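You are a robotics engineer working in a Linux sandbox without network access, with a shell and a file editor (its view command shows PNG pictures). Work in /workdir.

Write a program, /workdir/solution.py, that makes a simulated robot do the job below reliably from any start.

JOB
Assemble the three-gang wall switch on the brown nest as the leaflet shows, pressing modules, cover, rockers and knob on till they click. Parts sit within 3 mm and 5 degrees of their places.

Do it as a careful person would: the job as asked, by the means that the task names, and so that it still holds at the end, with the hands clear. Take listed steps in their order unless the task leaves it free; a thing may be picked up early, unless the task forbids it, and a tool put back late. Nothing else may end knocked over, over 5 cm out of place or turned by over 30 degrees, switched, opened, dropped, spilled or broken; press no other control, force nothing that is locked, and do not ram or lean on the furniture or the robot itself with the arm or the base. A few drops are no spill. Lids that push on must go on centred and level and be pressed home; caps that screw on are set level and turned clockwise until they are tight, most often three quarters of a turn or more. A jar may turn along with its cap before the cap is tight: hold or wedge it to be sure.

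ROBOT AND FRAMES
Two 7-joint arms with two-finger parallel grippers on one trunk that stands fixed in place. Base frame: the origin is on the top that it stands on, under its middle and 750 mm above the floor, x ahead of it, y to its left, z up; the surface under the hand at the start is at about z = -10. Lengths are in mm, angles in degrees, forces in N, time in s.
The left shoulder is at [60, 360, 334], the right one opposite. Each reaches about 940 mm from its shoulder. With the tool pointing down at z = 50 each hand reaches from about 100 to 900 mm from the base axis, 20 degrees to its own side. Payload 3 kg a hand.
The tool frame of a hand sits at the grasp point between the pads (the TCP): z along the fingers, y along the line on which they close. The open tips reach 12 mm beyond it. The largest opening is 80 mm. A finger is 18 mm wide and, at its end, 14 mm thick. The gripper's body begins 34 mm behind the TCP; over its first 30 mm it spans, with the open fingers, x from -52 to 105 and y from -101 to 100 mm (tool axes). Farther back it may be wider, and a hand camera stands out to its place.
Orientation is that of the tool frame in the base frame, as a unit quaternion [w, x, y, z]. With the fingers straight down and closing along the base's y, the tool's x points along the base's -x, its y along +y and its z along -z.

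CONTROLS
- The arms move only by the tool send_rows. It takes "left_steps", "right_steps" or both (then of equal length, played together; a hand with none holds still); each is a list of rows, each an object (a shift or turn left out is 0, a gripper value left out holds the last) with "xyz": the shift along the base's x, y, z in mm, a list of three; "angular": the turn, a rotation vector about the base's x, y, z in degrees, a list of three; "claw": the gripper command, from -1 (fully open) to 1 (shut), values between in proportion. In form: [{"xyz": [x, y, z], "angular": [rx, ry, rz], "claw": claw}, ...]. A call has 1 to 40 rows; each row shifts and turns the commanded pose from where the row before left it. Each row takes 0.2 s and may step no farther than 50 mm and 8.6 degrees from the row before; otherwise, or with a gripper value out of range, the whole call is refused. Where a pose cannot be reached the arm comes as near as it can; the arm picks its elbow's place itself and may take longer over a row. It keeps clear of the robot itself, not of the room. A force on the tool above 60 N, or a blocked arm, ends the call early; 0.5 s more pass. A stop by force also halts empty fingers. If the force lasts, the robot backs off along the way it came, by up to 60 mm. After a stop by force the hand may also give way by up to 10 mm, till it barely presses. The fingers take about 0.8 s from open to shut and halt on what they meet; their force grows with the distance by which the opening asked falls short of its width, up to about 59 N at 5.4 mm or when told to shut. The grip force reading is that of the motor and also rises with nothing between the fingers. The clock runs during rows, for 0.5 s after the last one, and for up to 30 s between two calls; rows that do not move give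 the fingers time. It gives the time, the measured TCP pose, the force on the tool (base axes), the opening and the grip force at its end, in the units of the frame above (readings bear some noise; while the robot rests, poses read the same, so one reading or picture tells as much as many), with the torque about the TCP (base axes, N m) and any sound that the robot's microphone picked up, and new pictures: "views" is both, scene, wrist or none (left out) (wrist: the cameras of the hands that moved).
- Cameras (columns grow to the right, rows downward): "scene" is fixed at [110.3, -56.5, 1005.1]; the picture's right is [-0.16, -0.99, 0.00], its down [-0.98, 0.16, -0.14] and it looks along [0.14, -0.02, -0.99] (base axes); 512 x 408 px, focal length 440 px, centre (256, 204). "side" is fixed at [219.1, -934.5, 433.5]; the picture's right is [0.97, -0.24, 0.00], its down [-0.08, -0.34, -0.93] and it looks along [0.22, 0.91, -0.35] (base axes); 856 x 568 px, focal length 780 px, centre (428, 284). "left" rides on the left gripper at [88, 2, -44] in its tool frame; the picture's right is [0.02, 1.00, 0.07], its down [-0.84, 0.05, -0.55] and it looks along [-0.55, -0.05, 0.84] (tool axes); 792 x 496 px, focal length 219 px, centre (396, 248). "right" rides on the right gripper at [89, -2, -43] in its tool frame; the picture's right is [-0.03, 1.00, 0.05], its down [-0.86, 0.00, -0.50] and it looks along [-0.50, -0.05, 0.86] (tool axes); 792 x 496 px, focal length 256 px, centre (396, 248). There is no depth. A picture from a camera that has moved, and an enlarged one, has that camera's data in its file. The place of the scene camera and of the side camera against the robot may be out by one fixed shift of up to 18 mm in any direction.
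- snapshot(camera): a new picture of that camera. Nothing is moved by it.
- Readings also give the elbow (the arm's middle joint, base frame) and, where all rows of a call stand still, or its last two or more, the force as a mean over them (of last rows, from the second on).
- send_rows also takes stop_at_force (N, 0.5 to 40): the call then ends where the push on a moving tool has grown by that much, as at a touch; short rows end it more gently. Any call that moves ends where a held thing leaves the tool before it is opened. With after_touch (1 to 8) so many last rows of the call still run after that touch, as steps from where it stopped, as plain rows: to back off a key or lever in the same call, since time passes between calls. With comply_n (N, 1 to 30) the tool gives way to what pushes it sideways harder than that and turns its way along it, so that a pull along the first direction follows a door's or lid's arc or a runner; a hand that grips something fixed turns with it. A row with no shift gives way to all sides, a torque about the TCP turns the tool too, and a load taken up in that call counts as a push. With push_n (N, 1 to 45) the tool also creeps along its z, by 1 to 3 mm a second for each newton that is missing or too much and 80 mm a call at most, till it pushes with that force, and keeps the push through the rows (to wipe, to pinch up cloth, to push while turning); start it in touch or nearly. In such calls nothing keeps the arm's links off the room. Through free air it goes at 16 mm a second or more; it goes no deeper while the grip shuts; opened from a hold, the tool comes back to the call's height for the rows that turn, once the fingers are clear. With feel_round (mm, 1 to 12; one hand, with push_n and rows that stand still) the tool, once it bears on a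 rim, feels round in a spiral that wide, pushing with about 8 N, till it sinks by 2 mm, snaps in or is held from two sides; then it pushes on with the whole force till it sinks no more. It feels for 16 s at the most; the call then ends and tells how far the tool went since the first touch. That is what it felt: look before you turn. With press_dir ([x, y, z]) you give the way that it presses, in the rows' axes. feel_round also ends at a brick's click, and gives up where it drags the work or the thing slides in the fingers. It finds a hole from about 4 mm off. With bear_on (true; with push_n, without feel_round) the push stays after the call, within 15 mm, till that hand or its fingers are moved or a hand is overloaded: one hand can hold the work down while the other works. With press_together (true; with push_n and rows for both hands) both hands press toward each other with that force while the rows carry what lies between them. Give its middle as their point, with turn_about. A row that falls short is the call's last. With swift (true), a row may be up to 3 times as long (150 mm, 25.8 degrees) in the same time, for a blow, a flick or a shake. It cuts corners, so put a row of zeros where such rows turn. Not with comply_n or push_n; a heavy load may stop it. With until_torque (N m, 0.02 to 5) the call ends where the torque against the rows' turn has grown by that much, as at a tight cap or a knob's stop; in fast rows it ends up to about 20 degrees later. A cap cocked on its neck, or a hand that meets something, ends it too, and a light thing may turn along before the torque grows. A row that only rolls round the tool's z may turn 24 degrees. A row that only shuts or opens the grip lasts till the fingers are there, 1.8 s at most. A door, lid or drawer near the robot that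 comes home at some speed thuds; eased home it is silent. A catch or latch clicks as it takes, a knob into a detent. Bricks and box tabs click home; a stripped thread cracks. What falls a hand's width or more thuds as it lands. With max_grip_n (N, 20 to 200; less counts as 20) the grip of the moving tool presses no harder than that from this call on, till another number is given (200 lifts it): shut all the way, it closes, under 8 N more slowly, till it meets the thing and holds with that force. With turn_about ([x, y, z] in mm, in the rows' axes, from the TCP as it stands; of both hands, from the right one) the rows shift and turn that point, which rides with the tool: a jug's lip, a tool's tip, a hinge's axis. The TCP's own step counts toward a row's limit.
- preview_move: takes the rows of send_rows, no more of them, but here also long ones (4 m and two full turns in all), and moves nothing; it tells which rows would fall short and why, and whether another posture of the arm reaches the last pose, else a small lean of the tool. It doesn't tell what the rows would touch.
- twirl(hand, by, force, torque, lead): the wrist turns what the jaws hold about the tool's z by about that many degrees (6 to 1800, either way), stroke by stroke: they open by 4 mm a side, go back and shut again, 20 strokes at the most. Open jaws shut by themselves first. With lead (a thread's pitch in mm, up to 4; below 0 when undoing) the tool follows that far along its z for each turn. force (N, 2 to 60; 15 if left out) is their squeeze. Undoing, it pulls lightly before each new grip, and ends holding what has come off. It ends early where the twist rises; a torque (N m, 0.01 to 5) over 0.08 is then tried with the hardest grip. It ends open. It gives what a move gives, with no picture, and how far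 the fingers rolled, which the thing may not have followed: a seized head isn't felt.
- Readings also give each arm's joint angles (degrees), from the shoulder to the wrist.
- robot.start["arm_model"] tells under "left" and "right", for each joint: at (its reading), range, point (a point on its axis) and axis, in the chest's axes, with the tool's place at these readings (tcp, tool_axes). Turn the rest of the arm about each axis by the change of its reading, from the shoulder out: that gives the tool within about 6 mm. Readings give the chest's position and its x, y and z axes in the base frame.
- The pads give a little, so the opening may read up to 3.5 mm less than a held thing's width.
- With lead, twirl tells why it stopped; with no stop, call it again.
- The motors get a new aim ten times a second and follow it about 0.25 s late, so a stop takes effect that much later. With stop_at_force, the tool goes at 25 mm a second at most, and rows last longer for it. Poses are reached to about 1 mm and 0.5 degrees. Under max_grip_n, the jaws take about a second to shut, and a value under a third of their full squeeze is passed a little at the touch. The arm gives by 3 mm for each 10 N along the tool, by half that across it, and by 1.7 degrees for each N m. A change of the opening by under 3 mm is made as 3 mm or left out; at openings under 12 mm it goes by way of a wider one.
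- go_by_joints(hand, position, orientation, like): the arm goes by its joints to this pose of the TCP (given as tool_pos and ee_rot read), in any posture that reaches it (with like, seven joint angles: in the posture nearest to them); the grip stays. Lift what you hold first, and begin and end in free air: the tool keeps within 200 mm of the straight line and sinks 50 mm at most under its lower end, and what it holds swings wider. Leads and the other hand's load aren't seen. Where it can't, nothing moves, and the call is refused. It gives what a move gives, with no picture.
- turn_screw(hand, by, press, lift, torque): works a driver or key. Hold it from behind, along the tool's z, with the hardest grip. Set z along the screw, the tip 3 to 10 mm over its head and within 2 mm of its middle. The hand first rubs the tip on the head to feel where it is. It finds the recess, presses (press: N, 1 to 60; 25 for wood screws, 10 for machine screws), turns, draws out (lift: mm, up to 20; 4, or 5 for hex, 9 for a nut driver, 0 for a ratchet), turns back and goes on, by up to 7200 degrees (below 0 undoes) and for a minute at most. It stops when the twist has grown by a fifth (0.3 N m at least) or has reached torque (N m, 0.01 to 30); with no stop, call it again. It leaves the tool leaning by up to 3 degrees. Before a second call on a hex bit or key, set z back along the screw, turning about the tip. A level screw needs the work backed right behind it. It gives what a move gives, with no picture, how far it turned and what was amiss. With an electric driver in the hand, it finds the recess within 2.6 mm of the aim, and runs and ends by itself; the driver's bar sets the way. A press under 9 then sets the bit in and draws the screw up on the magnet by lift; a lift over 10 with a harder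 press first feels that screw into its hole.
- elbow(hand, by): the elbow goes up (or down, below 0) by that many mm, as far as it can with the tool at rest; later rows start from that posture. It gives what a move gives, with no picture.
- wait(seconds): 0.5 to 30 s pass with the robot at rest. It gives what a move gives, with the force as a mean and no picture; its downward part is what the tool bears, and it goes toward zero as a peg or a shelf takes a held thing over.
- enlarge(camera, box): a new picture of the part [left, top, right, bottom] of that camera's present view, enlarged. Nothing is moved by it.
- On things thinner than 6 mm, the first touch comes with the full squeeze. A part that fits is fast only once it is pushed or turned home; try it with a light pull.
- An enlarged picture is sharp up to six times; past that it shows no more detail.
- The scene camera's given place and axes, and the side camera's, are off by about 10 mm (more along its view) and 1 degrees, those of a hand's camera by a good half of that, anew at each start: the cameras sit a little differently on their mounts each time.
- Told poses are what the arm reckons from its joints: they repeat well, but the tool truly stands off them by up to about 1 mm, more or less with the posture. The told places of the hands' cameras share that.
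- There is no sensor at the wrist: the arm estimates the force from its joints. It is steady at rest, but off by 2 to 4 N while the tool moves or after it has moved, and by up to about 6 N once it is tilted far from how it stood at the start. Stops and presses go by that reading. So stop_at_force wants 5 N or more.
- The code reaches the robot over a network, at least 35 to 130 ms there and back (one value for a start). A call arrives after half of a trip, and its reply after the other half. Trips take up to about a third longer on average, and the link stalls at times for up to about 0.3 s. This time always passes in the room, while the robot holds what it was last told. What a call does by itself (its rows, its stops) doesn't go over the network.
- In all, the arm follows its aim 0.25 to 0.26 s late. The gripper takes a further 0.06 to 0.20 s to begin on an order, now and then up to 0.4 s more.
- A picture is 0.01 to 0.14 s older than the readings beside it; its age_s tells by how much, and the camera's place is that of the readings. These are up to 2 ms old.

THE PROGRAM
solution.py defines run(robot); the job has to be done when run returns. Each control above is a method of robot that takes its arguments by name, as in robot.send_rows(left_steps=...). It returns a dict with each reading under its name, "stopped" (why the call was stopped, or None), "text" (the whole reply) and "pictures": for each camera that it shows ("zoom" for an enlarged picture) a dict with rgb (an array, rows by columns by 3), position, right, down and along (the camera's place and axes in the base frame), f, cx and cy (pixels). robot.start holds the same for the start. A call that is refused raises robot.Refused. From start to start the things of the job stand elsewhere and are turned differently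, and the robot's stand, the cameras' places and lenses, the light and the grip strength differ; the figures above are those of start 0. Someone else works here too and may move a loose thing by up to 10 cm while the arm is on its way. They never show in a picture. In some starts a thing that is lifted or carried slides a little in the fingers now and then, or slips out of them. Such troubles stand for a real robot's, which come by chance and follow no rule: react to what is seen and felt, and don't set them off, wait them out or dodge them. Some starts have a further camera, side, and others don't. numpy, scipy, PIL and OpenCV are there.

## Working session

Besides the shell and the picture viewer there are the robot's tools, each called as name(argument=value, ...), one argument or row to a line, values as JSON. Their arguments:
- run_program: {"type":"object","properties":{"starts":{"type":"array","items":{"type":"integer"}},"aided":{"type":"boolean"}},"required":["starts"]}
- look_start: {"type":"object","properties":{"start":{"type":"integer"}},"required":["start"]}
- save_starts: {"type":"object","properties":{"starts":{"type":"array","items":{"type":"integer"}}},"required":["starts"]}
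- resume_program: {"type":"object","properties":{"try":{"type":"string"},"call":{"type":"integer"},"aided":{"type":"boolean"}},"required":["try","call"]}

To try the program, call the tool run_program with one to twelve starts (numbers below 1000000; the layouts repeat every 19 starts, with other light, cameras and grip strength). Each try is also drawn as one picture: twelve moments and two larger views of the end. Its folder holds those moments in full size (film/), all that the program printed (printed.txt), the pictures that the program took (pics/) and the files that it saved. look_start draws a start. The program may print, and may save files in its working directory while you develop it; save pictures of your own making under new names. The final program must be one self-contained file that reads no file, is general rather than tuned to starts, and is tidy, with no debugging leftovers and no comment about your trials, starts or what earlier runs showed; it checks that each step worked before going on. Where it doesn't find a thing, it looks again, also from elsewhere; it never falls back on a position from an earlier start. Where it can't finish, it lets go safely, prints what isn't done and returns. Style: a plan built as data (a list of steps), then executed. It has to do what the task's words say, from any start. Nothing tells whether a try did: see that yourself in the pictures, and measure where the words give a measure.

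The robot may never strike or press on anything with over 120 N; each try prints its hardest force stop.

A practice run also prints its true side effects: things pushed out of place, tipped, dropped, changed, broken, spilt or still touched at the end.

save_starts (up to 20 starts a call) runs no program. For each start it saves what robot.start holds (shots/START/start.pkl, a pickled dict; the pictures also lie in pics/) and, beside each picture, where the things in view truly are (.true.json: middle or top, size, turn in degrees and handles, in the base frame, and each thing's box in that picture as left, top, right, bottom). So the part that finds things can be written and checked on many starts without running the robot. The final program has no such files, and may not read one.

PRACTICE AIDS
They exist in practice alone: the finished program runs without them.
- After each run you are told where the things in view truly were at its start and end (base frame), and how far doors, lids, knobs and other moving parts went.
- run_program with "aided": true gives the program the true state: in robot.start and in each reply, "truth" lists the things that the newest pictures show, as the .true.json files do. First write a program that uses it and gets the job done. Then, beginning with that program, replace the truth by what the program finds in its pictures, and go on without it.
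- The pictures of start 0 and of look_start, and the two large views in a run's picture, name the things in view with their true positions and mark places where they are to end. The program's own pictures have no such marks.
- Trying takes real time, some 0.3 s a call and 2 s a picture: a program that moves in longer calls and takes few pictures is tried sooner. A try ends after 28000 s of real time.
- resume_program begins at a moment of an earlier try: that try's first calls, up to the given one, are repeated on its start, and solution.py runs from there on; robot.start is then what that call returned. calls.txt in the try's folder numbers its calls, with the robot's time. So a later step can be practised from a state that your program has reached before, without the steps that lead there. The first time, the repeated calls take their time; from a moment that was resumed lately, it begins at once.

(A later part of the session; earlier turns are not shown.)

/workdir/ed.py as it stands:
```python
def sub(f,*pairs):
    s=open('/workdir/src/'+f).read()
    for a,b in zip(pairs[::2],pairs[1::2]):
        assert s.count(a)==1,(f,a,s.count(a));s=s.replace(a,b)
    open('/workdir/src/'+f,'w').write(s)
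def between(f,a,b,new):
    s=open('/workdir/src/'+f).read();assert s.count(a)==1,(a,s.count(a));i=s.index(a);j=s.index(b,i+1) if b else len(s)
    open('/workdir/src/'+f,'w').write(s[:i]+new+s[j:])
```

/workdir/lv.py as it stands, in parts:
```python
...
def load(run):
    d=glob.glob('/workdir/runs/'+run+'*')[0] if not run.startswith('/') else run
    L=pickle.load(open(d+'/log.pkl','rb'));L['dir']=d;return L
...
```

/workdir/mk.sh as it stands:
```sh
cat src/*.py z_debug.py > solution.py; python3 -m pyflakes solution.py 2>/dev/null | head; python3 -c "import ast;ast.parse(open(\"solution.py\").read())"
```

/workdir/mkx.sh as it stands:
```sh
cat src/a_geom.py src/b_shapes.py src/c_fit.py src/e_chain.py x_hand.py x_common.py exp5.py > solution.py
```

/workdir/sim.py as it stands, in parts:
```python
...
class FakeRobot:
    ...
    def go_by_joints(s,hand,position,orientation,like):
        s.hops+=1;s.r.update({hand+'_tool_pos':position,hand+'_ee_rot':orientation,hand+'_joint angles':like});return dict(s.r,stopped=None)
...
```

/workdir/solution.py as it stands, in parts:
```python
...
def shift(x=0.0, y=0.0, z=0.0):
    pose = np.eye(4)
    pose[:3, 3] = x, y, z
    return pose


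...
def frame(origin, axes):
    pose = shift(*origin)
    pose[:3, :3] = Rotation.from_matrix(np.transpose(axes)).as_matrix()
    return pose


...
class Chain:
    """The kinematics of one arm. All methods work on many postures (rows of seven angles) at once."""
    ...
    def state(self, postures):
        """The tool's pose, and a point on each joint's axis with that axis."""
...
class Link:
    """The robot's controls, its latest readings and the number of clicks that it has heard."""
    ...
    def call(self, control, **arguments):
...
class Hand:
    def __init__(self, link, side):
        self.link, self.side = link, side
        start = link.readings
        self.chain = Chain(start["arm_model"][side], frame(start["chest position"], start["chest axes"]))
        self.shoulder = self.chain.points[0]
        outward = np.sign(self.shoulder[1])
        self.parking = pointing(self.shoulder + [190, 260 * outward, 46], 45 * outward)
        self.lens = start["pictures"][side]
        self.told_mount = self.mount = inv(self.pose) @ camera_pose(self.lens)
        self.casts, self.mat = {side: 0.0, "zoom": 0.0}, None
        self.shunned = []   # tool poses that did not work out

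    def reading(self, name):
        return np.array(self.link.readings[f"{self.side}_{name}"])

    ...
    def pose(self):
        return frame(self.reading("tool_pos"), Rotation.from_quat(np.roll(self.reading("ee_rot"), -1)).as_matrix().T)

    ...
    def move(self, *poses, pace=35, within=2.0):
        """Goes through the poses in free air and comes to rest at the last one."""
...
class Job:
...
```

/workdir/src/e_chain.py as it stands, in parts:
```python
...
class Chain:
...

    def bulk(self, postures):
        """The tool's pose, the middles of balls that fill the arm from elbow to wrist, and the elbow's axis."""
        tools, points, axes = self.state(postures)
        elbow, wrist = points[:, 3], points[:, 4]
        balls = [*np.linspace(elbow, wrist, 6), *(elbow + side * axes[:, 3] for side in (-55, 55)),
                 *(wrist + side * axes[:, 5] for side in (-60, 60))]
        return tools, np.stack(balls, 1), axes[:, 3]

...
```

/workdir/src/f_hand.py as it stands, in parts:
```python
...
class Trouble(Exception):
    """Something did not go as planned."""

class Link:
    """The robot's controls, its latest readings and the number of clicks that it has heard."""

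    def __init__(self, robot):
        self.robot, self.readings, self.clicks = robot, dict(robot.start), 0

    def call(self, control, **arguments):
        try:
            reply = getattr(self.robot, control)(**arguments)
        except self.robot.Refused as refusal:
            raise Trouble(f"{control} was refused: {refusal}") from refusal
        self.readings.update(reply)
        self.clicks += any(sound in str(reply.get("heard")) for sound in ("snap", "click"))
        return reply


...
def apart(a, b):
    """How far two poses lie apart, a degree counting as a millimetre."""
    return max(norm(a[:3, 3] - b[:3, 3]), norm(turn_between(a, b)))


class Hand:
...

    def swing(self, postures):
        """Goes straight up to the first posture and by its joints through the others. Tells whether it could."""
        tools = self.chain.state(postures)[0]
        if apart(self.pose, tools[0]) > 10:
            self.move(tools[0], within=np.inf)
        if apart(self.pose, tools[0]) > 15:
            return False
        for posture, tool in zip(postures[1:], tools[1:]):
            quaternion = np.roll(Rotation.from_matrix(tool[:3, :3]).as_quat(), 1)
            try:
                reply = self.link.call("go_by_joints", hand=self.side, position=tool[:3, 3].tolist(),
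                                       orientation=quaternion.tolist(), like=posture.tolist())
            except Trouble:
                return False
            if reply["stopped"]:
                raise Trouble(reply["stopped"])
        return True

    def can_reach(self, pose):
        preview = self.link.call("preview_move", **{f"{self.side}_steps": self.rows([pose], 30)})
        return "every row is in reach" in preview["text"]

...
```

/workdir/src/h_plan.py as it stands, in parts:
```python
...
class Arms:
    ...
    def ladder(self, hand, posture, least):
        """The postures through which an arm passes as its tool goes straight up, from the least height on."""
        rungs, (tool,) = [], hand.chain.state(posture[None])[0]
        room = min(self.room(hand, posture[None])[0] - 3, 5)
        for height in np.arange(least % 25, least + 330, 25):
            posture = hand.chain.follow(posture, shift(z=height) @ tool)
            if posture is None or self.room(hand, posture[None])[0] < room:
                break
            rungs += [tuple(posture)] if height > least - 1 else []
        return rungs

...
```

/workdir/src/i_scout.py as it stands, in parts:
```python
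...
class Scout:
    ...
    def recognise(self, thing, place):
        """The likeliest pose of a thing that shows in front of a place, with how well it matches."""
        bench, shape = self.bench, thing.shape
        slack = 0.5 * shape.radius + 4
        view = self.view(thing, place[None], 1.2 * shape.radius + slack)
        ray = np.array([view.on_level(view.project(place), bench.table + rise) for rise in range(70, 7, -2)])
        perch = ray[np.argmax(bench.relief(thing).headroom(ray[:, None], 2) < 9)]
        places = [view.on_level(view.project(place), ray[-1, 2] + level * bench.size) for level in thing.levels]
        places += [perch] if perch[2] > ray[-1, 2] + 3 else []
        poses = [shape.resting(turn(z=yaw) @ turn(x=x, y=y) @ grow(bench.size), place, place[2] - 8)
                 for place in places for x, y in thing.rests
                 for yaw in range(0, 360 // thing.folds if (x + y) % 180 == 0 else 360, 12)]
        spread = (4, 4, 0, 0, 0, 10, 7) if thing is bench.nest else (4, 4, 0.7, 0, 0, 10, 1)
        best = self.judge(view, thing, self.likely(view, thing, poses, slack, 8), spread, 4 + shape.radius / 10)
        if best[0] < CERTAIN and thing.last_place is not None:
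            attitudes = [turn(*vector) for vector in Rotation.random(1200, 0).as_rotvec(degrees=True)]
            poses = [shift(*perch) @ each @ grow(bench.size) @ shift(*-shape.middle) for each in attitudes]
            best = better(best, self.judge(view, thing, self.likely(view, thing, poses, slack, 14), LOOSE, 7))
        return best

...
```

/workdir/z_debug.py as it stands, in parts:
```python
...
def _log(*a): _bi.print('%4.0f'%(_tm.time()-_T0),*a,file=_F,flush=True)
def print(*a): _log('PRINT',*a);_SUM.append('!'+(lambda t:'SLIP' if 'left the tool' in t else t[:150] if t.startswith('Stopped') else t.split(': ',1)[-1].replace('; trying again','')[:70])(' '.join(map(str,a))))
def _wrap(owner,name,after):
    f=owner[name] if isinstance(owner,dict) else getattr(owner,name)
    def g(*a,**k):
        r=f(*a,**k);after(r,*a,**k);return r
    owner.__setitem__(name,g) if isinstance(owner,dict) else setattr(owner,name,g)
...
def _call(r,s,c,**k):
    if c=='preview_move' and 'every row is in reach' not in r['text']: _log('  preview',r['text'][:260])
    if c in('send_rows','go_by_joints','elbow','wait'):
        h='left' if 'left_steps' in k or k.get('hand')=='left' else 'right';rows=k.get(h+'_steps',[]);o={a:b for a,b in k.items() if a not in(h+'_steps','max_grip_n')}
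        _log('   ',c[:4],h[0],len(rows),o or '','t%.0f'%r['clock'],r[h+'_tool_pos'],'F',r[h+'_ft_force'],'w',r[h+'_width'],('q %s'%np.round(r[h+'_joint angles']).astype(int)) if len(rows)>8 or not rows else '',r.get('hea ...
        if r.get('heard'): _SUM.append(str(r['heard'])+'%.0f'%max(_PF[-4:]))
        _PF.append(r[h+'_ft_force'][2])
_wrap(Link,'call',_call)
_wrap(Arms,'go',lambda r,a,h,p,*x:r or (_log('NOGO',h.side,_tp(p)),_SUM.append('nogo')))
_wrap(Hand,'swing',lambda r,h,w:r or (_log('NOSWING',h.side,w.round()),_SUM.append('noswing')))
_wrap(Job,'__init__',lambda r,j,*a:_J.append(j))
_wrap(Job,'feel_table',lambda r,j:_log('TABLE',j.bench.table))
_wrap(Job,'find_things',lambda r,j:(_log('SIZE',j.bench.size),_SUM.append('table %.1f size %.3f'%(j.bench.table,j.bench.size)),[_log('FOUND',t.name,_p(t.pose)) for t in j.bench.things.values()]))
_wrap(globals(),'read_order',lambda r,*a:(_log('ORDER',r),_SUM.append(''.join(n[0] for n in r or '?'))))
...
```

```bash
cd /workdir && cat src/b_shapes.py; cat sim.py; cat ed.py
```

```text
# ----------------------------------------------------------------------------------------------
# What the things look like, at their nominal size
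# Seen from the nest's label, x points to the right, y away and z up.
# ----------------------------------------------------------------------------------------------

BAR_TOP, GRID_TOP, SLOT_PITCH, STAND_TOP, WINDOW = 33.4, 38.2, 22.9, 12.0, 48.85
LEAFLET_FACE = shift(z=5) @ turn(x=60)


def finger_shape():
    """The finger on the tool's +y side, at an opening of zero."""
    def layer(half_width, inner, outer):
        corner = [(half_width - 4.12 * (1 - np.cos(a)), 11.94 - 4.12 * (1 - np.sin(a)))
                  for a in np.linspace(0, np.pi / 2, 5)]
        return [[side * x, y, z] for x, z in corner + [(half_width, -5.53)]
                for side in (-1, 1) for y in (inner, outer)]
    shank = [[side * x, y, z] for side in (-1, 1) for x, y, z in
             ((9.03, 7.99, -6), (9.03, 15.6, -6), (10.37, 18.24, -24), (10.37, 26.11, -24))]
    vee = ((-2.28, -0.03), (2.28, -0.03), (0, 1.51))
    grooves = [Convex([[u, y, z] for u, y in vee for z in (-5.53, 11.94)]),
               Convex([[x, y, 3.3 + u] for u, y in vee for x in (-8.71, 8.71)])]
    return Shape([Convex(layer(8.71, -0.03, 9.46), "black"), Convex(layer(8.77, 9.46, 14.36), "white"),
                  Convex(shank, "white")], grooves, 1.0)


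def nest_shape():
    solids = [Convex(block(139.2, 99.6, 1, 7) + block(137.2, 97.6, 0, 8), "steel"),
              Convex(block(44.4, 1, 13.9, 26.2, at=(0, -37.25)), "white")]
    solids += [Convex(block(74.9, 13.55, 8, BAR_TOP, at=(0, y)), "brown") for y in (-30.87, 30.87)]
    return Shape(solids, spacing=2.5)


def stand_shape():
    rails = [Convex(block(8, 60, 3, STAND_TOP, at=(x, 0)), "brown") for x in (-37, 37)]
    return Shape([*rails, Convex(block(114, 62, 0, 3), "steel")], spacing=2.5)


def leaflet_shape():
    return Shape([Convex(block(420, 300, -3, 0, at=(0, 150)), "white")], spacing=10).moved(LEAFLET_FACE)


def grid_shape():
    slots = [Convex(block(21.5, 43.3, 0, 4.8, at=(k * SLOT_PITCH, 0))) for k in (-1, 0, 1)]
    bores = [Convex(rod(5.6, 0, 4.8, (0, y), 12)) for y in (-30.87, 30.87)]
    return Shape([Convex(block(79.9, 79.9, 0, 4.8, 3.1), "grey")], slots + bores, 2.5)


def module_solids(colour):
    return [Convex(outline(17.6, 38.45, -18.2) + block(21.2, 42.8, -13.2, 0), colour),
            Convex(block(22.35, 47.8, 0, 1.7), colour)]


def switch_shape(colour, mark):
    head = Convex(block(18.9, 39.95, 1.7, 7.35) + outline(17, 37.8, 8.75), colour)
    marks = [Convex(block(8, 8, 8.2, 8.8, at=(0, y)), mark) for y in (-10, 10)]
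    return Shape(module_solids(colour) + [head] + marks)


def dimmer_shape():
    return Shape(module_solids("blue") + [Convex(block(22.3, 47.8, 1.7, 9.3), "white"),
                                          Convex(rod(6, 9.3, 17.6) + circle(3.6, 19.8), "steel")])


def rocker_shape(colour):
    halves = [Convex([[x, side * y, z] for x in (-11.25, 11.25)
                      for y, z in ((-4, 0.3), (-4, 6.8), (0, 0), (23.9, 0), (23.9, 8.85))], colour)
              for side in (-1, 1)]
    return Shape(halves + [Convex(block(9.7, 2.5, 6.8, 7.35), "amber")], [Convex(block(19.5, 40.6, 0, 5))])


def knob_shape():
    rings = [(21.1, 0)] + [(18.1 + 3 * np.cos(a), 12.5 + 1.5 * np.sin(a)) for a in np.linspace(0, np.pi / 2, 5)]
    body = Convex([point for diameter, z in rings for point in circle(diameter, z, steps=24)], "white")
    return Shape([body, Convex(rod(15.1, 13, 14.05, steps=24), "tan")], [Convex(rod(6.4, 0, 9))])


def cover_shape():
    body = Convex(block(86, 86, 0, 9.35, 4.3) + outline(82.7, 82.7, 11, 4), "tan")
    return Shape([body], [Convex(block(69.15, WINDOW, 3.9, 11)), Convex(block(80.6, 80.6, 0, 3.9, 3))], 2.5)


def box(*spans):
    return Convex(lattice(*spans).reshape(-1, 3))


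def skin(spans, spacing=16):
    """Points all over the faces of a box."""
    points = lattice(*(np.linspace(low, high, int((high - low) / spacing) + 2) for low, high in spans))
    outer = np.ones(points.shape[:3], bool)
    outer[1:-1, 1:-1, 1:-1] = False
    return points[outer]


FINGER = finger_shape()
KNUCKLE = Shape([box((-11, 11), (2, 27), (-37, -24))])
PALM_BOXES = (((-20, 20), (-101, 101), (-45, -34)), ((-30, 30), (-102, 102), (-100, -45)),
              ((-52, -26), (-13, 13), (-92, -48)))
PALM = Shape([box(*spans) for spans in PALM_BOXES])
CAMERA_BOXES = (((72, 104), (-20, 20), (-58, -43)), ((72, 116), (-20, 20), (-87, -56)),
                ((35, 66), (-7, 7), (-110, -79)))
HAND_POINTS = np.vstack([*map(skin, PALM_BOXES + CAMERA_BOXES), *(circle(96, z) for z in range(-260, -99, 32))])
EASEL = Shape([Convex(outline(424, 196, 0, at=(0, 96)) + outline(424, 8, 5, at=(0, 3))
                      + outline(424, 10, 266, at=(0, 154)))])
ARM_PLATE = Shape([Convex(block(258, 196, -25, 0, at=(-31, 0)), "grey")])
ARM_BASE = Shape([Convex(rod(130, -25, 400)),
                  Convex(circle(146, 0) + outline(60, 185, 0, at=(-125, 0)) + circle(130, 140)
                         + outline(60, 120, 100, at=(-125, 0)))])
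POST = Shape([Convex(rod(104, -25, 12)), Convex(rod(56, 0, 500))])


@dataclass(frozen=True)
class Pinch:
    """Two faces by which a part can be held. The fingertips should reach `bite` below its point."""
    point: tuple
    axis: tuple
    width: float
    bite: float
    cost: float = 0.0


@dataclass(frozen=True)
class Push:
    """A way to press on a seated part: the fingers' yaw from the part's y, opening and sideways offset."""
    yaw: float
    opening: float
    offset: float = 0.0


@dataclass(eq=False)
class Thing:
    name: str
    shape: Shape
    badge: tuple = ()       # the colours by which it is spotted
    rests: tuple = ((0, 0),)    # the turns about its x and y with which it can lie
    pinches: tuple = ()
    pushes: tuple = ()
    drop: float = 0.0       # how far over its seat it may be let go
    folds: int = 2          # its symmetry about z; 1 if it has to keep facing the robot
    levels: tuple = (0,)    # how far over the table it may be laid out
    pose: np.ndarray = None     # None while it is not known where it lies
    last_place: np.ndarray = None
    seated: bool = False

    @property
    def middle(self):
        return apply(self.pose, self.shape.middle)

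    def alike(self, pose):
        return [pose @ turn(z=360 * k / self.folds) for k in range(self.folds)]

    def nearest_alike(self, pose, other):
        """Of the poses that look the same as the given one, the nearest to another."""
        spin = heading(inv(pose)[:3, :3] @ other[:3, 0])
        return pose @ turn(z=spin if self.folds > 2 else round(spin / 180) * 180)


def make_things():
    x, y, z = np.eye(3)
    faces = ((0, 0), (0, 87), (0, 180), (87, 0))

    def module(name, shape, badge, top, width, rests, pushes):
        pinches = (Pinch((0, 0, 4), y, 47.7, 11), Pinch((0, 0, 6), x, width, 3.5, 1),
                   *(Pinch((0, side * 13, (top - 18.2) / 2), z, top + 18.2, 9, 2) for side in (-1, 1)))
        return Thing(name, shape, badge, rests, pinches, pushes, drop=11.5)

    def rocker(colour):
        pinches = (Pinch((0, 0, 4.4), y, 47.8, 3.4), Pinch((0, 0, 4.4), x, 22.5, 3.4, 1))
        return Thing(f"{colour} rocker", rocker_shape(colour), (colour,), faces, pinches,
                     (Push(0, 14), Push(90, 0)), drop=6)

    on_switch = (Push(0, 10), Push(90, 0), Push(90, 0, 4.5))
    grid_pinches = (Pinch((0, 0, 2.4), x, 24.25, 8),
                    *(Pinch((0, side * 30.8, 2.4), y, 18.1, 8, 3) for side in (-1, 1)))
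    cover_pinches = (*(Pinch((0, side * 33.7, 8), y, 18.6, 2) for side in (-1, 1)),
                     *(Pinch((side * 38.8, 0, 8), x, 8.4, 2, 0.5) for side in (-1, 1)))
    knob_pinches = tuple(Pinch((0, 0, 7), turn(z=yaw)[:3, 1], 21.05, 5.5) for yaw in range(0, 180, 30))
    things = (
        Thing("nest", nest_shape(), ("steel", "brown"), folds=1),
        Thing("cover frame", cover_shape(), ("tan",), faces[::2], cover_pinches,
              (Push(0, 54), Push(90, 72)), drop=11),
        Thing("grid frame", grid_shape(), ("grey", "steel"), faces[:1], grid_pinches,
              (Push(0, 52, 14),), drop=0.5, folds=1, levels=(0, STAND_TOP)),
        module("dimmer module", dimmer_shape(), ("blue", "white"), 9.3, 22.3, faces + ((0, 135),),
               (Push(0, 15), Push(90, 11))),
        module("heater module", switch_shape("orange", "amber"), ("orange",), 8.75, 18.9, faces, on_switch),
        module("light module", switch_shape("black", "amber"), ("black", "grey"), 8.75, 18.9, faces, on_switch),
        rocker("red"),
        Thing("knob", knob_shape(), ("tan", "white"), faces[:3], knob_pinches,
              (Push(0, 0), Push(90, 0)), drop=3, folds=12),
        rocker("white"),
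    )
    return {thing.name: thing for thing in things}


"""kinematic stand-in for planner tests"""
from dev import *
import json
NAMES={'grid frame':'grid frame','light switch module':'light module','dimmer module':'dimmer module','heater switch module':'heater module','cover frame':'cover frame','white rocker':'white rocker','red rocker':'red rocker','dimmer knob':'knob'}
def truth(s):
    T={}
    for f in glob.glob(f'/workdir/shots/{s}/pics/*true*'):
        for t in json.load(open(f))['things'] or []: T[(t['name'],tuple(t['centre']))]=t
    return list(T.values())
class FakeRobot:
    class Refused(Exception): pass
    def __init__(s,start):
        s.start=start;s.r={k:v for k,v in start.items() if k!='pictures'};s.n=0
    def bind(s,hands): s.ch={h.side:h.chain for h in hands}
    def play(s,k):
        h='left' if 'left_steps' in k else 'right';T=toolpose(s.r,h);q=np.array([s.r[h+'_joint angles']],float);w=s.r[h+'_width'];worst=0
        for r in k[h+'_steps']:
            p=T[:3,3]+r.get('xyz',0);T=turn(*r.get('angular',(0,0,0)))@T;T[:3,3]=p
            if 'claw' in r: w=40*(1-r['claw'])
            n=s.ch[h].follow(q[0],T)
            if n is None: worst=9
            else: q=n[None]
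        return h,T,q[0],w,worst
    def preview_move(s,**k): s.n+=1;return dict(text='every row is in reach' if s.play(k)[4]<2 else 'no')
    def go_by_joints(s,hand,position,orientation,like):
        s.hops+=1;s.r.update({hand+'_tool_pos':position,hand+'_ee_rot':orientation,hand+'_joint angles':like});return dict(s.r,stopped=None)
    hops=0
    def send_rows(s,**k):
        h,T,q,w,_=s.play(k);s.r.update({h+'_tool_pos':T[:3,3].tolist(),h+'_ee_rot':np.roll(Rotation.from_matrix(T[:3,:3]).as_quat(),1).tolist(),h+'_joint angles':q.tolist(),h+'_width':w});return dict(s.r,stopped=None)
def setup(n):
    st=pickle.load(open(f'/workdir/shots/{n}/start.pkl','rb'));rb=FakeRobot(st);job=Job(rb);rb.bind(job.arms.hands);b=job.bench
    T=truth(n);g={t['name']:t for t in T};gr=g['grid frame'];b.size=g['cover frame']['size'][0]/86;b.table=g['cover frame']['foot_top_z'][0]
    for k,v in NAMES.items():
        t=g[k];th=b.things[v];att=turn(z=t['yaw']+180)@turn(y=t['tilt'])@grow(b.size)
        th.pose=th.shape.resting(att,np.array(t['centre']),b.table+12*b.size*(v=='grid frame'));th.last_place=th.middle
    b.stand.pose=b.things['grid frame'].pose@shift(z=-12)
    b.nest.pose=shift(*gr['centre'][:2],b.table)@turn(z=gr['yaw'])@shift(171,61,0)@grow(b.size);b.nest.last_place=b.nest.middle
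    lf=g['switch leaflet'];b.leaflet.pose=b.leaflet.shape.resting(turn(z=lf['yaw'])@grow(lf['size'][0]/420),np.array(lf['centre']),b.table+3)@shift(y=-20)
    b.bare[:]=True
    for t in T:
        if t['name'] in('boxed wall switch','switch bench bin'): 
            H=np.zeros(MAP_PLACES.shape[:2],np.float32);raise_map(H,Shape([box(*[(-x/2-8,x/2+8) for x in t['size'][:2]],(0,135))]),shift(*t['centre'][:2],b.table)@turn(z=t['yaw']));b.bare&=H[::4,::4]<1
    b.map_ground()
    for h in job.arms.hands: h.move(pointing(h.shoulder+[340,0,46],0,0),h.parking)
    return job
def tp(T): c=coordinates(T);return '(%d,%d y%d t%d)'%(c[0],c[1],c[3],c[5])
def play(job,steps):
    b=job.bench;out=[]
    for step in steps:
        part=b.things[step.part];t0=time.time();o=[]
        for k in range(6):
            try: m=job.planner.next_move(part,job.seat(step))
            except Trouble as e: o.append('FAIL');break
            m.hand.move(m.take);m.hand.set_opening(m.grip.width);job.load=Load(m.grip.hold,m.grip.width,rigid(part.pose));part.pose=None
            try: job.carry(part,m.goal)
            except Trouble as e: o.append('NOCARRY')
            o.append('%s%s%.0f'%(m.hand.side[0].upper(),'' if m.to_seat else '~',m.cost))
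            if m.to_seat: break
            part.pose=job.planner.settled(part,m.goal);part.last_place=part.middle
        part.pose=job.seat(step)@grow(b.size);part.seated=True
        out.append(step.part[:3]+':'+','.join(o)+('[%ds]'%(time.time()-t0) if time.time()-t0>6 else ''))
    return ' '.join(out)+' shun%d hops%d'%(sum(len(h.shunned) for h in job.arms.hands),job.link.robot.hops)
PLAN=make_plan(('light module','dimmer module','heater module'),('white rocker','knob','red rocker'))
def one(n): return '%d %s'%(n,play(setup(n),PLAN))
if __name__=='__main__':
    from multiprocessing import Pool
    for r in Pool(2).imap(one,[int(a) for a in sys.argv[1:]] or range(19)): print(r,flush=True)
def sub(f,*pairs):
    s=open('/workdir/src/'+f).read()
    for a,b in zip(pairs[::2],pairs[1::2]):
        assert s.count(a)==1,(f,a,s.count(a));s=s.replace(a,b)
    open('/workdir/src/'+f,'w').write(s)
def between(f,a,b,new):
    s=open('/workdir/src/'+f).read();assert s.count(a)==1,(a,s.count(a));i=s.index(a);j=s.index(b,i+1) if b else len(s)
    open('/workdir/src/'+f,'w').write(s[:i]+new+s[j:])
```

```bash
cd /workdir && cat > e1.py <<'E'
from ed import *
sub('i_scout.py',"places += [perch] if perch[2] > ray[-1, 2] + 3 else []","places += [perch] if thing.last_place is not None and perch[2] > ray[-1, 2] + 3 else []")
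s=open('z_debug.py').read()
s=s.replace("o={a:b for a,b in k.items() if a not in(h+'_steps','max_grip_n')}","o={a:b for a,b in k.items() if a not in(h+'_steps','max_grip_n','hand','position','orientation','like')}")
s=s.replace("_wrap(Link,'call',_call)","""_wrap(Link,'call',_call)
_lc=Link.call
def _lc2(s,c,**k):
    try: return _lc(s,c,**k)
    except Trouble as e: _log('  REFUSED',str(e)[:400]);raise
Link.call=_lc2""")
s=s.replace("h.side,w.round())","h.side,*w.round().astype(int))")
open('z_debug.py','w').write(s)
E
python3 e1.py
python3 - <<'E'
import re
t=open('/workdir/runs/030_start3/debug.txt').read()
W=[]
for m in re.finditer(r'NOSWING right (\[\[.*?\]\])',t,re.S):
    W.append([[float(x) for x in r.split()] for r in re.findall(r'\[([^\[\]]+)\]',m.group(1))])
print(len(W))
open('/workdir/exp9_tail.py','w').write('''
_W=%r
def run(robot):
    job=Job(robot);a=job.arms;h=a.right
    for hand in a.hands: hand.move(shift(-30, 0, 390 - hand.pose[2, 3]) @ hand.pose, within=5)
    a.left.move(a.left.parking,within=5)
    def go(q):
        q=np.array(q);T=h.chain.state(q[None])[0][0]
        try: r=job.link.call('go_by_joints',hand='right',position=T[:3,3].tolist(),orientation=np.roll(Rotation.from_matrix(T[:3,:3]).as_quat(),1).tolist(),like=q.tolist());return 'ok %%s %%s'%%(np.round(h.reading('joint angles')-q).astype(int),r['stopped'] or '')
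        except Trouble as e: return str(e)[26:330]
    for w in [_W[i] for i in (0,2,4,5,7,9,11,13)]:
        print('pair',w[0],w[1]);print(' home',go([0,-20,0,130,0,70,w[0][6]]));print(' a',go(w[0]));print(' b',go(w[1]))
'''%W)
E
cat src/*.py exp9_tail.py > solution.py
```

```text
20
```

run_program(
  starts=[3],
  aided=true,
)

```text
start 3: the program ran to its end; ended at 104 s after 27 calls; force stops 0; side effects: none; picture: runs/031_start3/film.png
truly, at the start (base frame, mm): grid frame middle [285.0, 180.0, 5.0], turned -89.0 degrees; light switch module middle [385.0, -210.0, 1.0], turned -162.0 degrees; dimmer module middle [267.0, -181.0, 1.0], turned 14.0 degrees; heater switch module middle [359.0, -117.0, 1.0], turned -12.0 degrees; cover frame middle [179.0, 111.0, -4.0], turned -116.0 degrees; white rocker middle [432.0, -143.0, -5.0], turned 162.0 degrees; red rocker middle [271.0, -374.0, -5.0], turned -48.0 degrees; dimmer knob middle [165.0, -208.0, -2.0], turned 32.0 degrees; boxed wall switch middle [676.0, -408.0, 93.0], turned -128.0 degrees; switch leaflet middle [644.0, 2.0, 123.0], turned -86.0 degrees; boxed wall switch middle [678.0, -410.0, 52.0], turned -131.0 degrees; boxed wall switch middle [679.0, -411.0, 11.0], turned -134.0 degrees; switch bench bin middle [623.0, 368.0, 21.0], turned -79.0 degrees
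truly, at the end (base frame, mm): grid frame middle [285.0, 180.0, 5.0], turned -89.0 degrees; light switch module middle [385.0, -210.0, 1.0], turned -162.0 degrees; dimmer module middle [267.0, -181.0, 1.0], turned 14.0 degrees; heater switch module middle [359.0, -117.0, 1.0], turned -12.0 degrees; cover frame middle [179.0, 111.0, -4.0], turned -116.0 degrees; white rocker middle [432.0, -143.0, -5.0], turned 162.0 degrees; red rocker middle [271.0, -374.0, -5.0], turned -48.0 degrees; dimmer knob middle [165.0, -208.0, -2.0], turned 32.0 degrees; switch leaflet middle [644.0, 2.0, 123.0], turned -86.0 degrees
pair [4.0, 5.0, 30.0, 165.0, -137.0, 14.0, -205.0] [65.0, 33.0, -1.0, 97.0, -25.0, 111.0, -22.0]
 home ok [ 2  0 -1  0  0  0  0] 
 a ok [ 8  0 -8  0 -1 -1  1] 
 b ok [0 0 0 0 0 0 0] 
pair [-15.0, -16.0, 49.0, 167.0, -131.0, -7.0, -206.0] [26.0, 14.0, 11.0, 162.0, -146.0, 19.0, -192.0]
 home ok [ 2  0 -2  0 -1  0  1] 
 a ok [ 1  0  0  0 -3  0  3] 
 b ok [ 1  0 -1  0 -1  0  1] 
pair [40.0, 13.0, -15.0, 169.0, -63.0, -4.0, -105.0] [28.0, -20.0, 0.0, 130.0, 0.0, 70.0, -95.0]
 home ok [ 2  0 -2  0 -1  0  1] 
 a ok [-3  0  2 -1 -3  0  3] 
 b ok [ 1  0 -1  0  0  0  0] 
pair [46.0, 12.0, 6.0, 152.0, -24.0, 36.0, -195.0] [29.0, 5.0, 10.0, 153.0, 117.0, 53.0, 22.0]
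 home ok [ 1  0 -1  0  0  0  0] 
 a ok [-3  0  3  0 -1  0  1] 
 b ok [ 0  0 -1  0  0  0  0] 
pair [-26.0, 12.0, 37.0, 163.0, 134.0, -10.0, 105.0] [50.0, 13.0, 1.0, 146.0, -0.0, 21.0, -41.0]
 home ok [-3  0  2  0  1  0 -1] 
 a ok [-2  0  1  0  0  0  0] 
 b ok [-2  0  2  0 -1  0  1] 
pair [-100.0, 6.0, 102.0, 159.0, 164.0, -23.0, 64.0] [2.0, -20.0, 0.0, 130.0, 0.0, 70.0, 64.0]
 home ok [0 0 0 0 0 0 0] 
 a ok [ 4  2 -2  0 -4  0  5] 
 b ok [0 0 0 0 0 0 0] 
pair [12.0, 12.0, -29.0, 162.0, -141.0, -10.0, -188.0] [2.0, 19.0, 43.0, 145.0, -32.0, 25.0, -199.0]
 home ok [ 2  0 -2  0  0  0  1] 
 a ok [-1  0  1  0 -1  0  1] 
 b ok [-2  1  2  0 -2  0  1] 
pair [15.0, 22.0, -39.0, 156.0, -132.0, -26.0, -21.0] [17.0, 14.0, 31.0, 152.0, 8.0, 8.0, -52.0]
 home ok [0 0 0 0 0 0 0] 
 a ok [0 0 0 0 0 0 0] 
 b ok [0 0 0 0 0 0 0]
```

```bash
cd /workdir && sed -n 132,146p runs/030_start3/debug.txt | cut -c1-140; grep -n -E " 13[0-6]\.[0-9]" runs/030_start3/calls.txt | cut -c1-200
```

```text
 133     send r 3  t125 [261.9, -181.7, 43.3] F [0.2, -0.8, 0.9] w 27.6   
 133 MOVE dimmer module right seat cost 4.6 w45 take [ 262.4 -182.1    6. ] yaw14 tilt-21 put [348.9  14.   31.9] yaw-269 tilt66
 134     send r 2  t126 [261.8, -181.7, 43.3] F [0.2, -0.9, 0.8] w 50.8   
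 135   judge <genexpr> dimmer module v53 0.58 fit#154 q0.77 [ 266.8 -180.7    1.4] yaw-166.1 tilt87.1 d [-0.4  0.3 -0.2]
 135   judge <genexpr> dimmer module v53 0.58
 136     send r 2  t128 [263.0, -181.8, 30.2] F [-1.6, -2.2, 1.0] w 50.8   
 136     send r 1  t129 [261.8, -181.8, 29.9] F [-1.3, -1.1, 0.7] w 50.8   
 137     send r 7 {'stop_at_force': 7} t131 [262.0, -181.3, 6.3] F [-0.7, -0.9, 1.4] w 50.8   
 138     send r 2  t132 [261.8, -181.2, 6.4] F [-0.8, -0.4, 0.8] w 44.4   
 139     send r 3  t134 [261.1, -182.8, 56.5] F [-1.3, -1.3, -1.8] w 44.4   
 140 NOSWING right [[   4.    5.   30.  165. -137.   14. -205.]
 [  65.   33.   -1.   97.  -25.  111.  -22.]]
 141     send r 3  t135 [262.0, -182.0, 106.7] F [-1.1, -0.6, -0.2] w 44.4   
 141 NOSWING right [[ -12.  -11.   46.  167. -130.   -1. -209.]
 [  65.   46.   -1.   95.  -24.  101.  -17.]]
138:138 130.6 s send_rows
139:139 132.2 s send_rows
140:140 133.5 s send_rows
141:141 134.9 s send_rows
142:142 135.7 s send_rows
```

```bash
cd /workdir && cat > exp9_tail.py <<'E'

def run(robot):
    import pickle
    st=dict(robot.start)
    print([k for k in st if 'model' in k], list(st.get('pictures',{})))
    M=__MODEL__
    ch=Chain(M,frame(st["chest position"], st["chest axes"]))
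    def go(q,like=True):
        q=np.array(q,float);T=ch.state(q[None])[0][0]
        try: r=robot.go_by_joints(hand='right',position=T[:3,3].tolist(),orientation=np.roll(Rotation.from_matrix(T[:3,:3]).as_quat(),1).tolist(),**({'like':q.tolist()} if like else {}));return 'ok %s %s'%(np.round(np.array(r['right_joint angles'])-q).astype(int),r['stopped'] or '')
        except robot.Refused as e: return str(e)[:500]
    a=np.array(st['right_joint angles']);b=np.array([65,33,-1,97,-25,111,-22.])
    print(a,go(b))
    for f in (.1,.25,.5,.75,1): print(f,go(a+f*(b-a))[:200])
E
python3 - <<'E'
import pickle
m=pickle.load(open('/workdir/shots/3/start.pkl','rb'))['arm_model']['right']
s=open('/workdir/exp9_tail.py').read().replace('__MODEL__',repr(m));open('/workdir/exp9_tail.py','w').write(s)
E
cat src/*.py exp9_tail.py > solution.py
```

```text
(no output)
```

resume_program(
  try="030_start3",
  call=140,
  aided=true,
)

```text
start 3: the program ran to its end; ended at 142 s after 6 calls; force stops 0; side effects: ms dimmer is still touched; picture: runs/032_start3/film.png
truly, at the start (base frame, mm): grid frame middle [285.0, 180.0, 5.0], turned -89.0 degrees; light switch module middle [385.0, -210.0, 1.0], turned -162.0 degrees; dimmer module middle [267.0, -181.0, 1.0], turned 14.0 degrees; heater switch module middle [359.0, -117.0, 1.0], turned -12.0 degrees; cover frame middle [179.0, 111.0, -4.0], turned -116.0 degrees; white rocker middle [432.0, -143.0, -5.0], turned 162.0 degrees; red rocker middle [271.0, -374.0, -5.0], turned -48.0 degrees; dimmer knob middle [165.0, -208.0, -2.0], turned 32.0 degrees; boxed wall switch middle [676.0, -408.0, 93.0], turned -128.0 degrees; switch leaflet middle [644.0, 2.0, 123.0], turned -86.0 degrees; boxed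 wall switch middle [678.0, -410.0, 52.0], turned -131.0 degrees; boxed wall switch middle [679.0, -411.0, 11.0], turned -134.0 degrees; switch bench bin middle [623.0, 368.0, 21.0], turned -79.0 degrees
truly, at the end (base frame, mm): grid frame middle [348.0, 10.0, 25.0], turned -89.0 degrees; light switch module middle [385.0, -210.0, 1.0], turned -162.0 degrees; dimmer module middle [349.0, 11.0, 206.0], turned 90.0 degrees; heater switch module middle [359.0, -117.0, 1.0], turned -12.0 degrees; cover frame middle [179.0, 111.0, -4.0], turned -116.0 degrees; white rocker middle [432.0, -143.0, -5.0], turned 162.0 degrees; red rocker middle [271.0, -374.0, -5.0], turned -48.0 degrees; dimmer knob middle [165.0, -208.0, -2.0], turned 32.0 degrees; switch leaflet middle [644.0, 2.0, 123.0], turned -86.0 degrees
['arm_model'] []
[   4.3    5.2   29.1  165.5 -137.3   13.5 -204.5] it found no way there; nothing moved
0.1 ok [ 1  0 -1  0  0  0  0] 
0.25 ok [-1  0  0  0  0  0  0] 
0.5 ok [-2  0  2  0  0  0  0] 
0.75 ok [-1  0  1  0  0  1  0] 
1 ok [0 0 0 0 0 0 0]
```

```bash
cd /workdir && cat > e1.py <<'E'
from ed import *
between('f_hand.py',"    def swing(self, postures):","    def can_reach(",'''    def swing(self, postures):
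        """Goes straight up to the first posture and by its joints through the others. Tells whether it could."""
        top = self.chain.tool_at(postures[0])
        if apart(self.pose, top) > 10:
            self.move(top, within=np.inf)
        return apart(self.pose, top) < 15 and all(itertools.starmap(self.hop, itertools.pairwise(postures)))

    def hop(self, start, goal):
        """Goes from one posture to another, by halves if that is far or is refused. Tells whether it could."""
        span, middle, tool = np.abs(goal - start).max(), (start + goal) / 2, self.chain.tool_at(goal)
        if span < 70:
            quaternion = np.roll(Rotation.from_matrix(tool[:3, :3]).as_quat(), 1)
            with suppress(Refusal):
                reply = self.link.call("go_by_joints", hand=self.side, position=tool[:3, 3].tolist(),
                                       orientation=quaternion.tolist(), like=goal.tolist())
                if reply["stopped"]:
                    raise Trouble(reply["stopped"])
                return True
        return span > 8 and self.hop(start, middle) and self.hop(middle, goal)

''')
sub('f_hand.py','''class Link:''','''class Refusal(Trouble):
    """The robot would not carry out a call."""


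class Link:''','raise Trouble(f"{control} was refused','raise Refusal(f"{control} was refused')
sub('e_chain.py','''    def bulk(self''','''    def tool_at(self, posture):
        return self.state(posture[None])[0][0]

    def bulk(self''')
sub('h_plan.py',"rungs, (tool,) = [], hand.chain.state(posture[None])[0]","rungs, tool = [], hand.chain.tool_at(posture)")
E
python3 e1.py; sh mk.sh; sed -n 110,207p src/a_geom.py
```

```text
        for face, neighbours in enumerate(hull.neighbors):
            for corner, other in enumerate(neighbours):
                normals = hull.equations[[face, other], :3]
                if face < other and normals[0] @ normals[1] < 0.998:
                    self.edges.append((np.delete(hull.simplices[face], corner), normals))

    def span(self, origin, rays, swell=0.0):
        """Where rays from one origin enter and leave, in units of their length."""
        rate = self.planes[:, :3] @ rays.T
        rate[np.abs(rate) < 1e-9] = 1e-9
        at = -(self.planes[:, :3] @ origin + self.planes[:, 3] - swell)[:, None] / rate
        return np.where(rate < 0, at, 0).max(0), np.where(rate > 0, at, np.inf).min(0)

    def distance(self, points):
        """A lower bound of the points' distance; negative inside."""
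        return (points @ self.planes[:, :3].T + self.planes[:, 3]).max(-1)


class Shape:
    """A union of convex solids, less some convex holes."""

    def __init__(self, solids, holes=(), spacing=1.5):
        self.solids, self.holes, self.spacing = list(solids), list(holes), spacing
        self.points = np.vstack([solid.points for solid in self.solids])
        self.low, self.high = self.points.min(0), self.points.max(0)
        self.middle = (self.low + self.high) / 2
        self.radius = norm(self.points - self.middle).max()

    def moved(self, pose):
        def each(bodies):
            return [Convex(apply(pose, body.points), body.colour) for body in bodies]
        return Shape(each(self.solids), each(self.holes), self.spacing)

    def cast(self, origin, rays):
        """For each ray, where it first meets the shape (inf if never) and which solid that is."""
        gaps = [hole.span(origin, rays, 0.01) for hole in self.holes]
        hits = []
        for solid in self.solids:
            enter, leave = solid.span(origin, rays)
            for begin, end in gaps * 2:
                enter = np.where((begin <= enter) & (enter < end), end, enter)
            hits.append(np.where(enter < leave, enter, np.inf))
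        return np.min(hits, 0), np.argmin(hits, 0)

    def heights(self, pose, places):
        """How high the shape at this pose reaches over some places; -inf beside it."""
        above = np.append(pose[:2, 3], 1e5)
        rays = np.column_stack([places, np.zeros(len(places))]) - above
        return 1e5 * (1 - self.cast(apply(inv(pose), above), rays @ inv(pose)[:3, :3].T)[0])

    def resting(self, attitude, place, level):
        """The pose with this attitude that has its middle over a place and its lowest point at a level."""
        pose = shift(*(place[:2] - apply(attitude, self.middle)[:2])) @ attitude
        return shift(z=level - apply(pose, self.points)[:, 2].min()) @ pose

    @cached_property
    def edge_samples(self):
        """Points along all edges, with the edge's direction and the normals of its two faces."""
        points, tangents, normals = [], [], []
        for body in self.solids + self.holes:
            for ends, pair in body.edges:
                a, b = body.points[ends]
                length = norm(b - a)
                count = int(length / self.spacing + 0.6)
                for share in (np.arange(count) + 0.5) / max(count, 1):
                    points.append(a + share * (b - a))
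                    tangents.append((b - a) / length)
                    normals.append(pair)
        points = np.array(points)
        real = np.ones(len(points), bool)
        for hole in self.holes:
            real &= hole.distance(points) > -0.02
        return points[real], np.array(tangents)[real], np.array(normals)[real]


def outline(width, length, z, radius=0.0, at=(0, 0), steps=4):
    """The corners of a level rectangle, rounded if a radius is given."""
    points = []
    for sx, sy in itertools.product((-1, 1), repeat=2):
        for angle in np.linspace(0, np.pi / 2, steps + 1) if radius else [0]:
            points.append([at[0] + sx * (width / 2 - radius + radius * np.cos(angle)),
                           at[1] + sy * (length / 2 - radius + radius * np.sin(angle)), z])
    return points


def circle(diameter, z, at=(0, 0), steps=16):
    angles = np.arange(steps) * 2 * np.pi / steps
    return [[at[0] + diameter / 2 * np.cos(a), at[1] + diameter / 2 * np.sin(a), z] for a in angles]


def block(width, length, low, high, radius=0.0, at=(0, 0)):
    return outline(width, length, low, radius, at) + outline(width, length, high, radius, at)


def rod(diameter, low, high, at=(0, 0), steps=16):
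    return circle(diameter, low, at, steps) + circle(diameter, high, at, steps)
```

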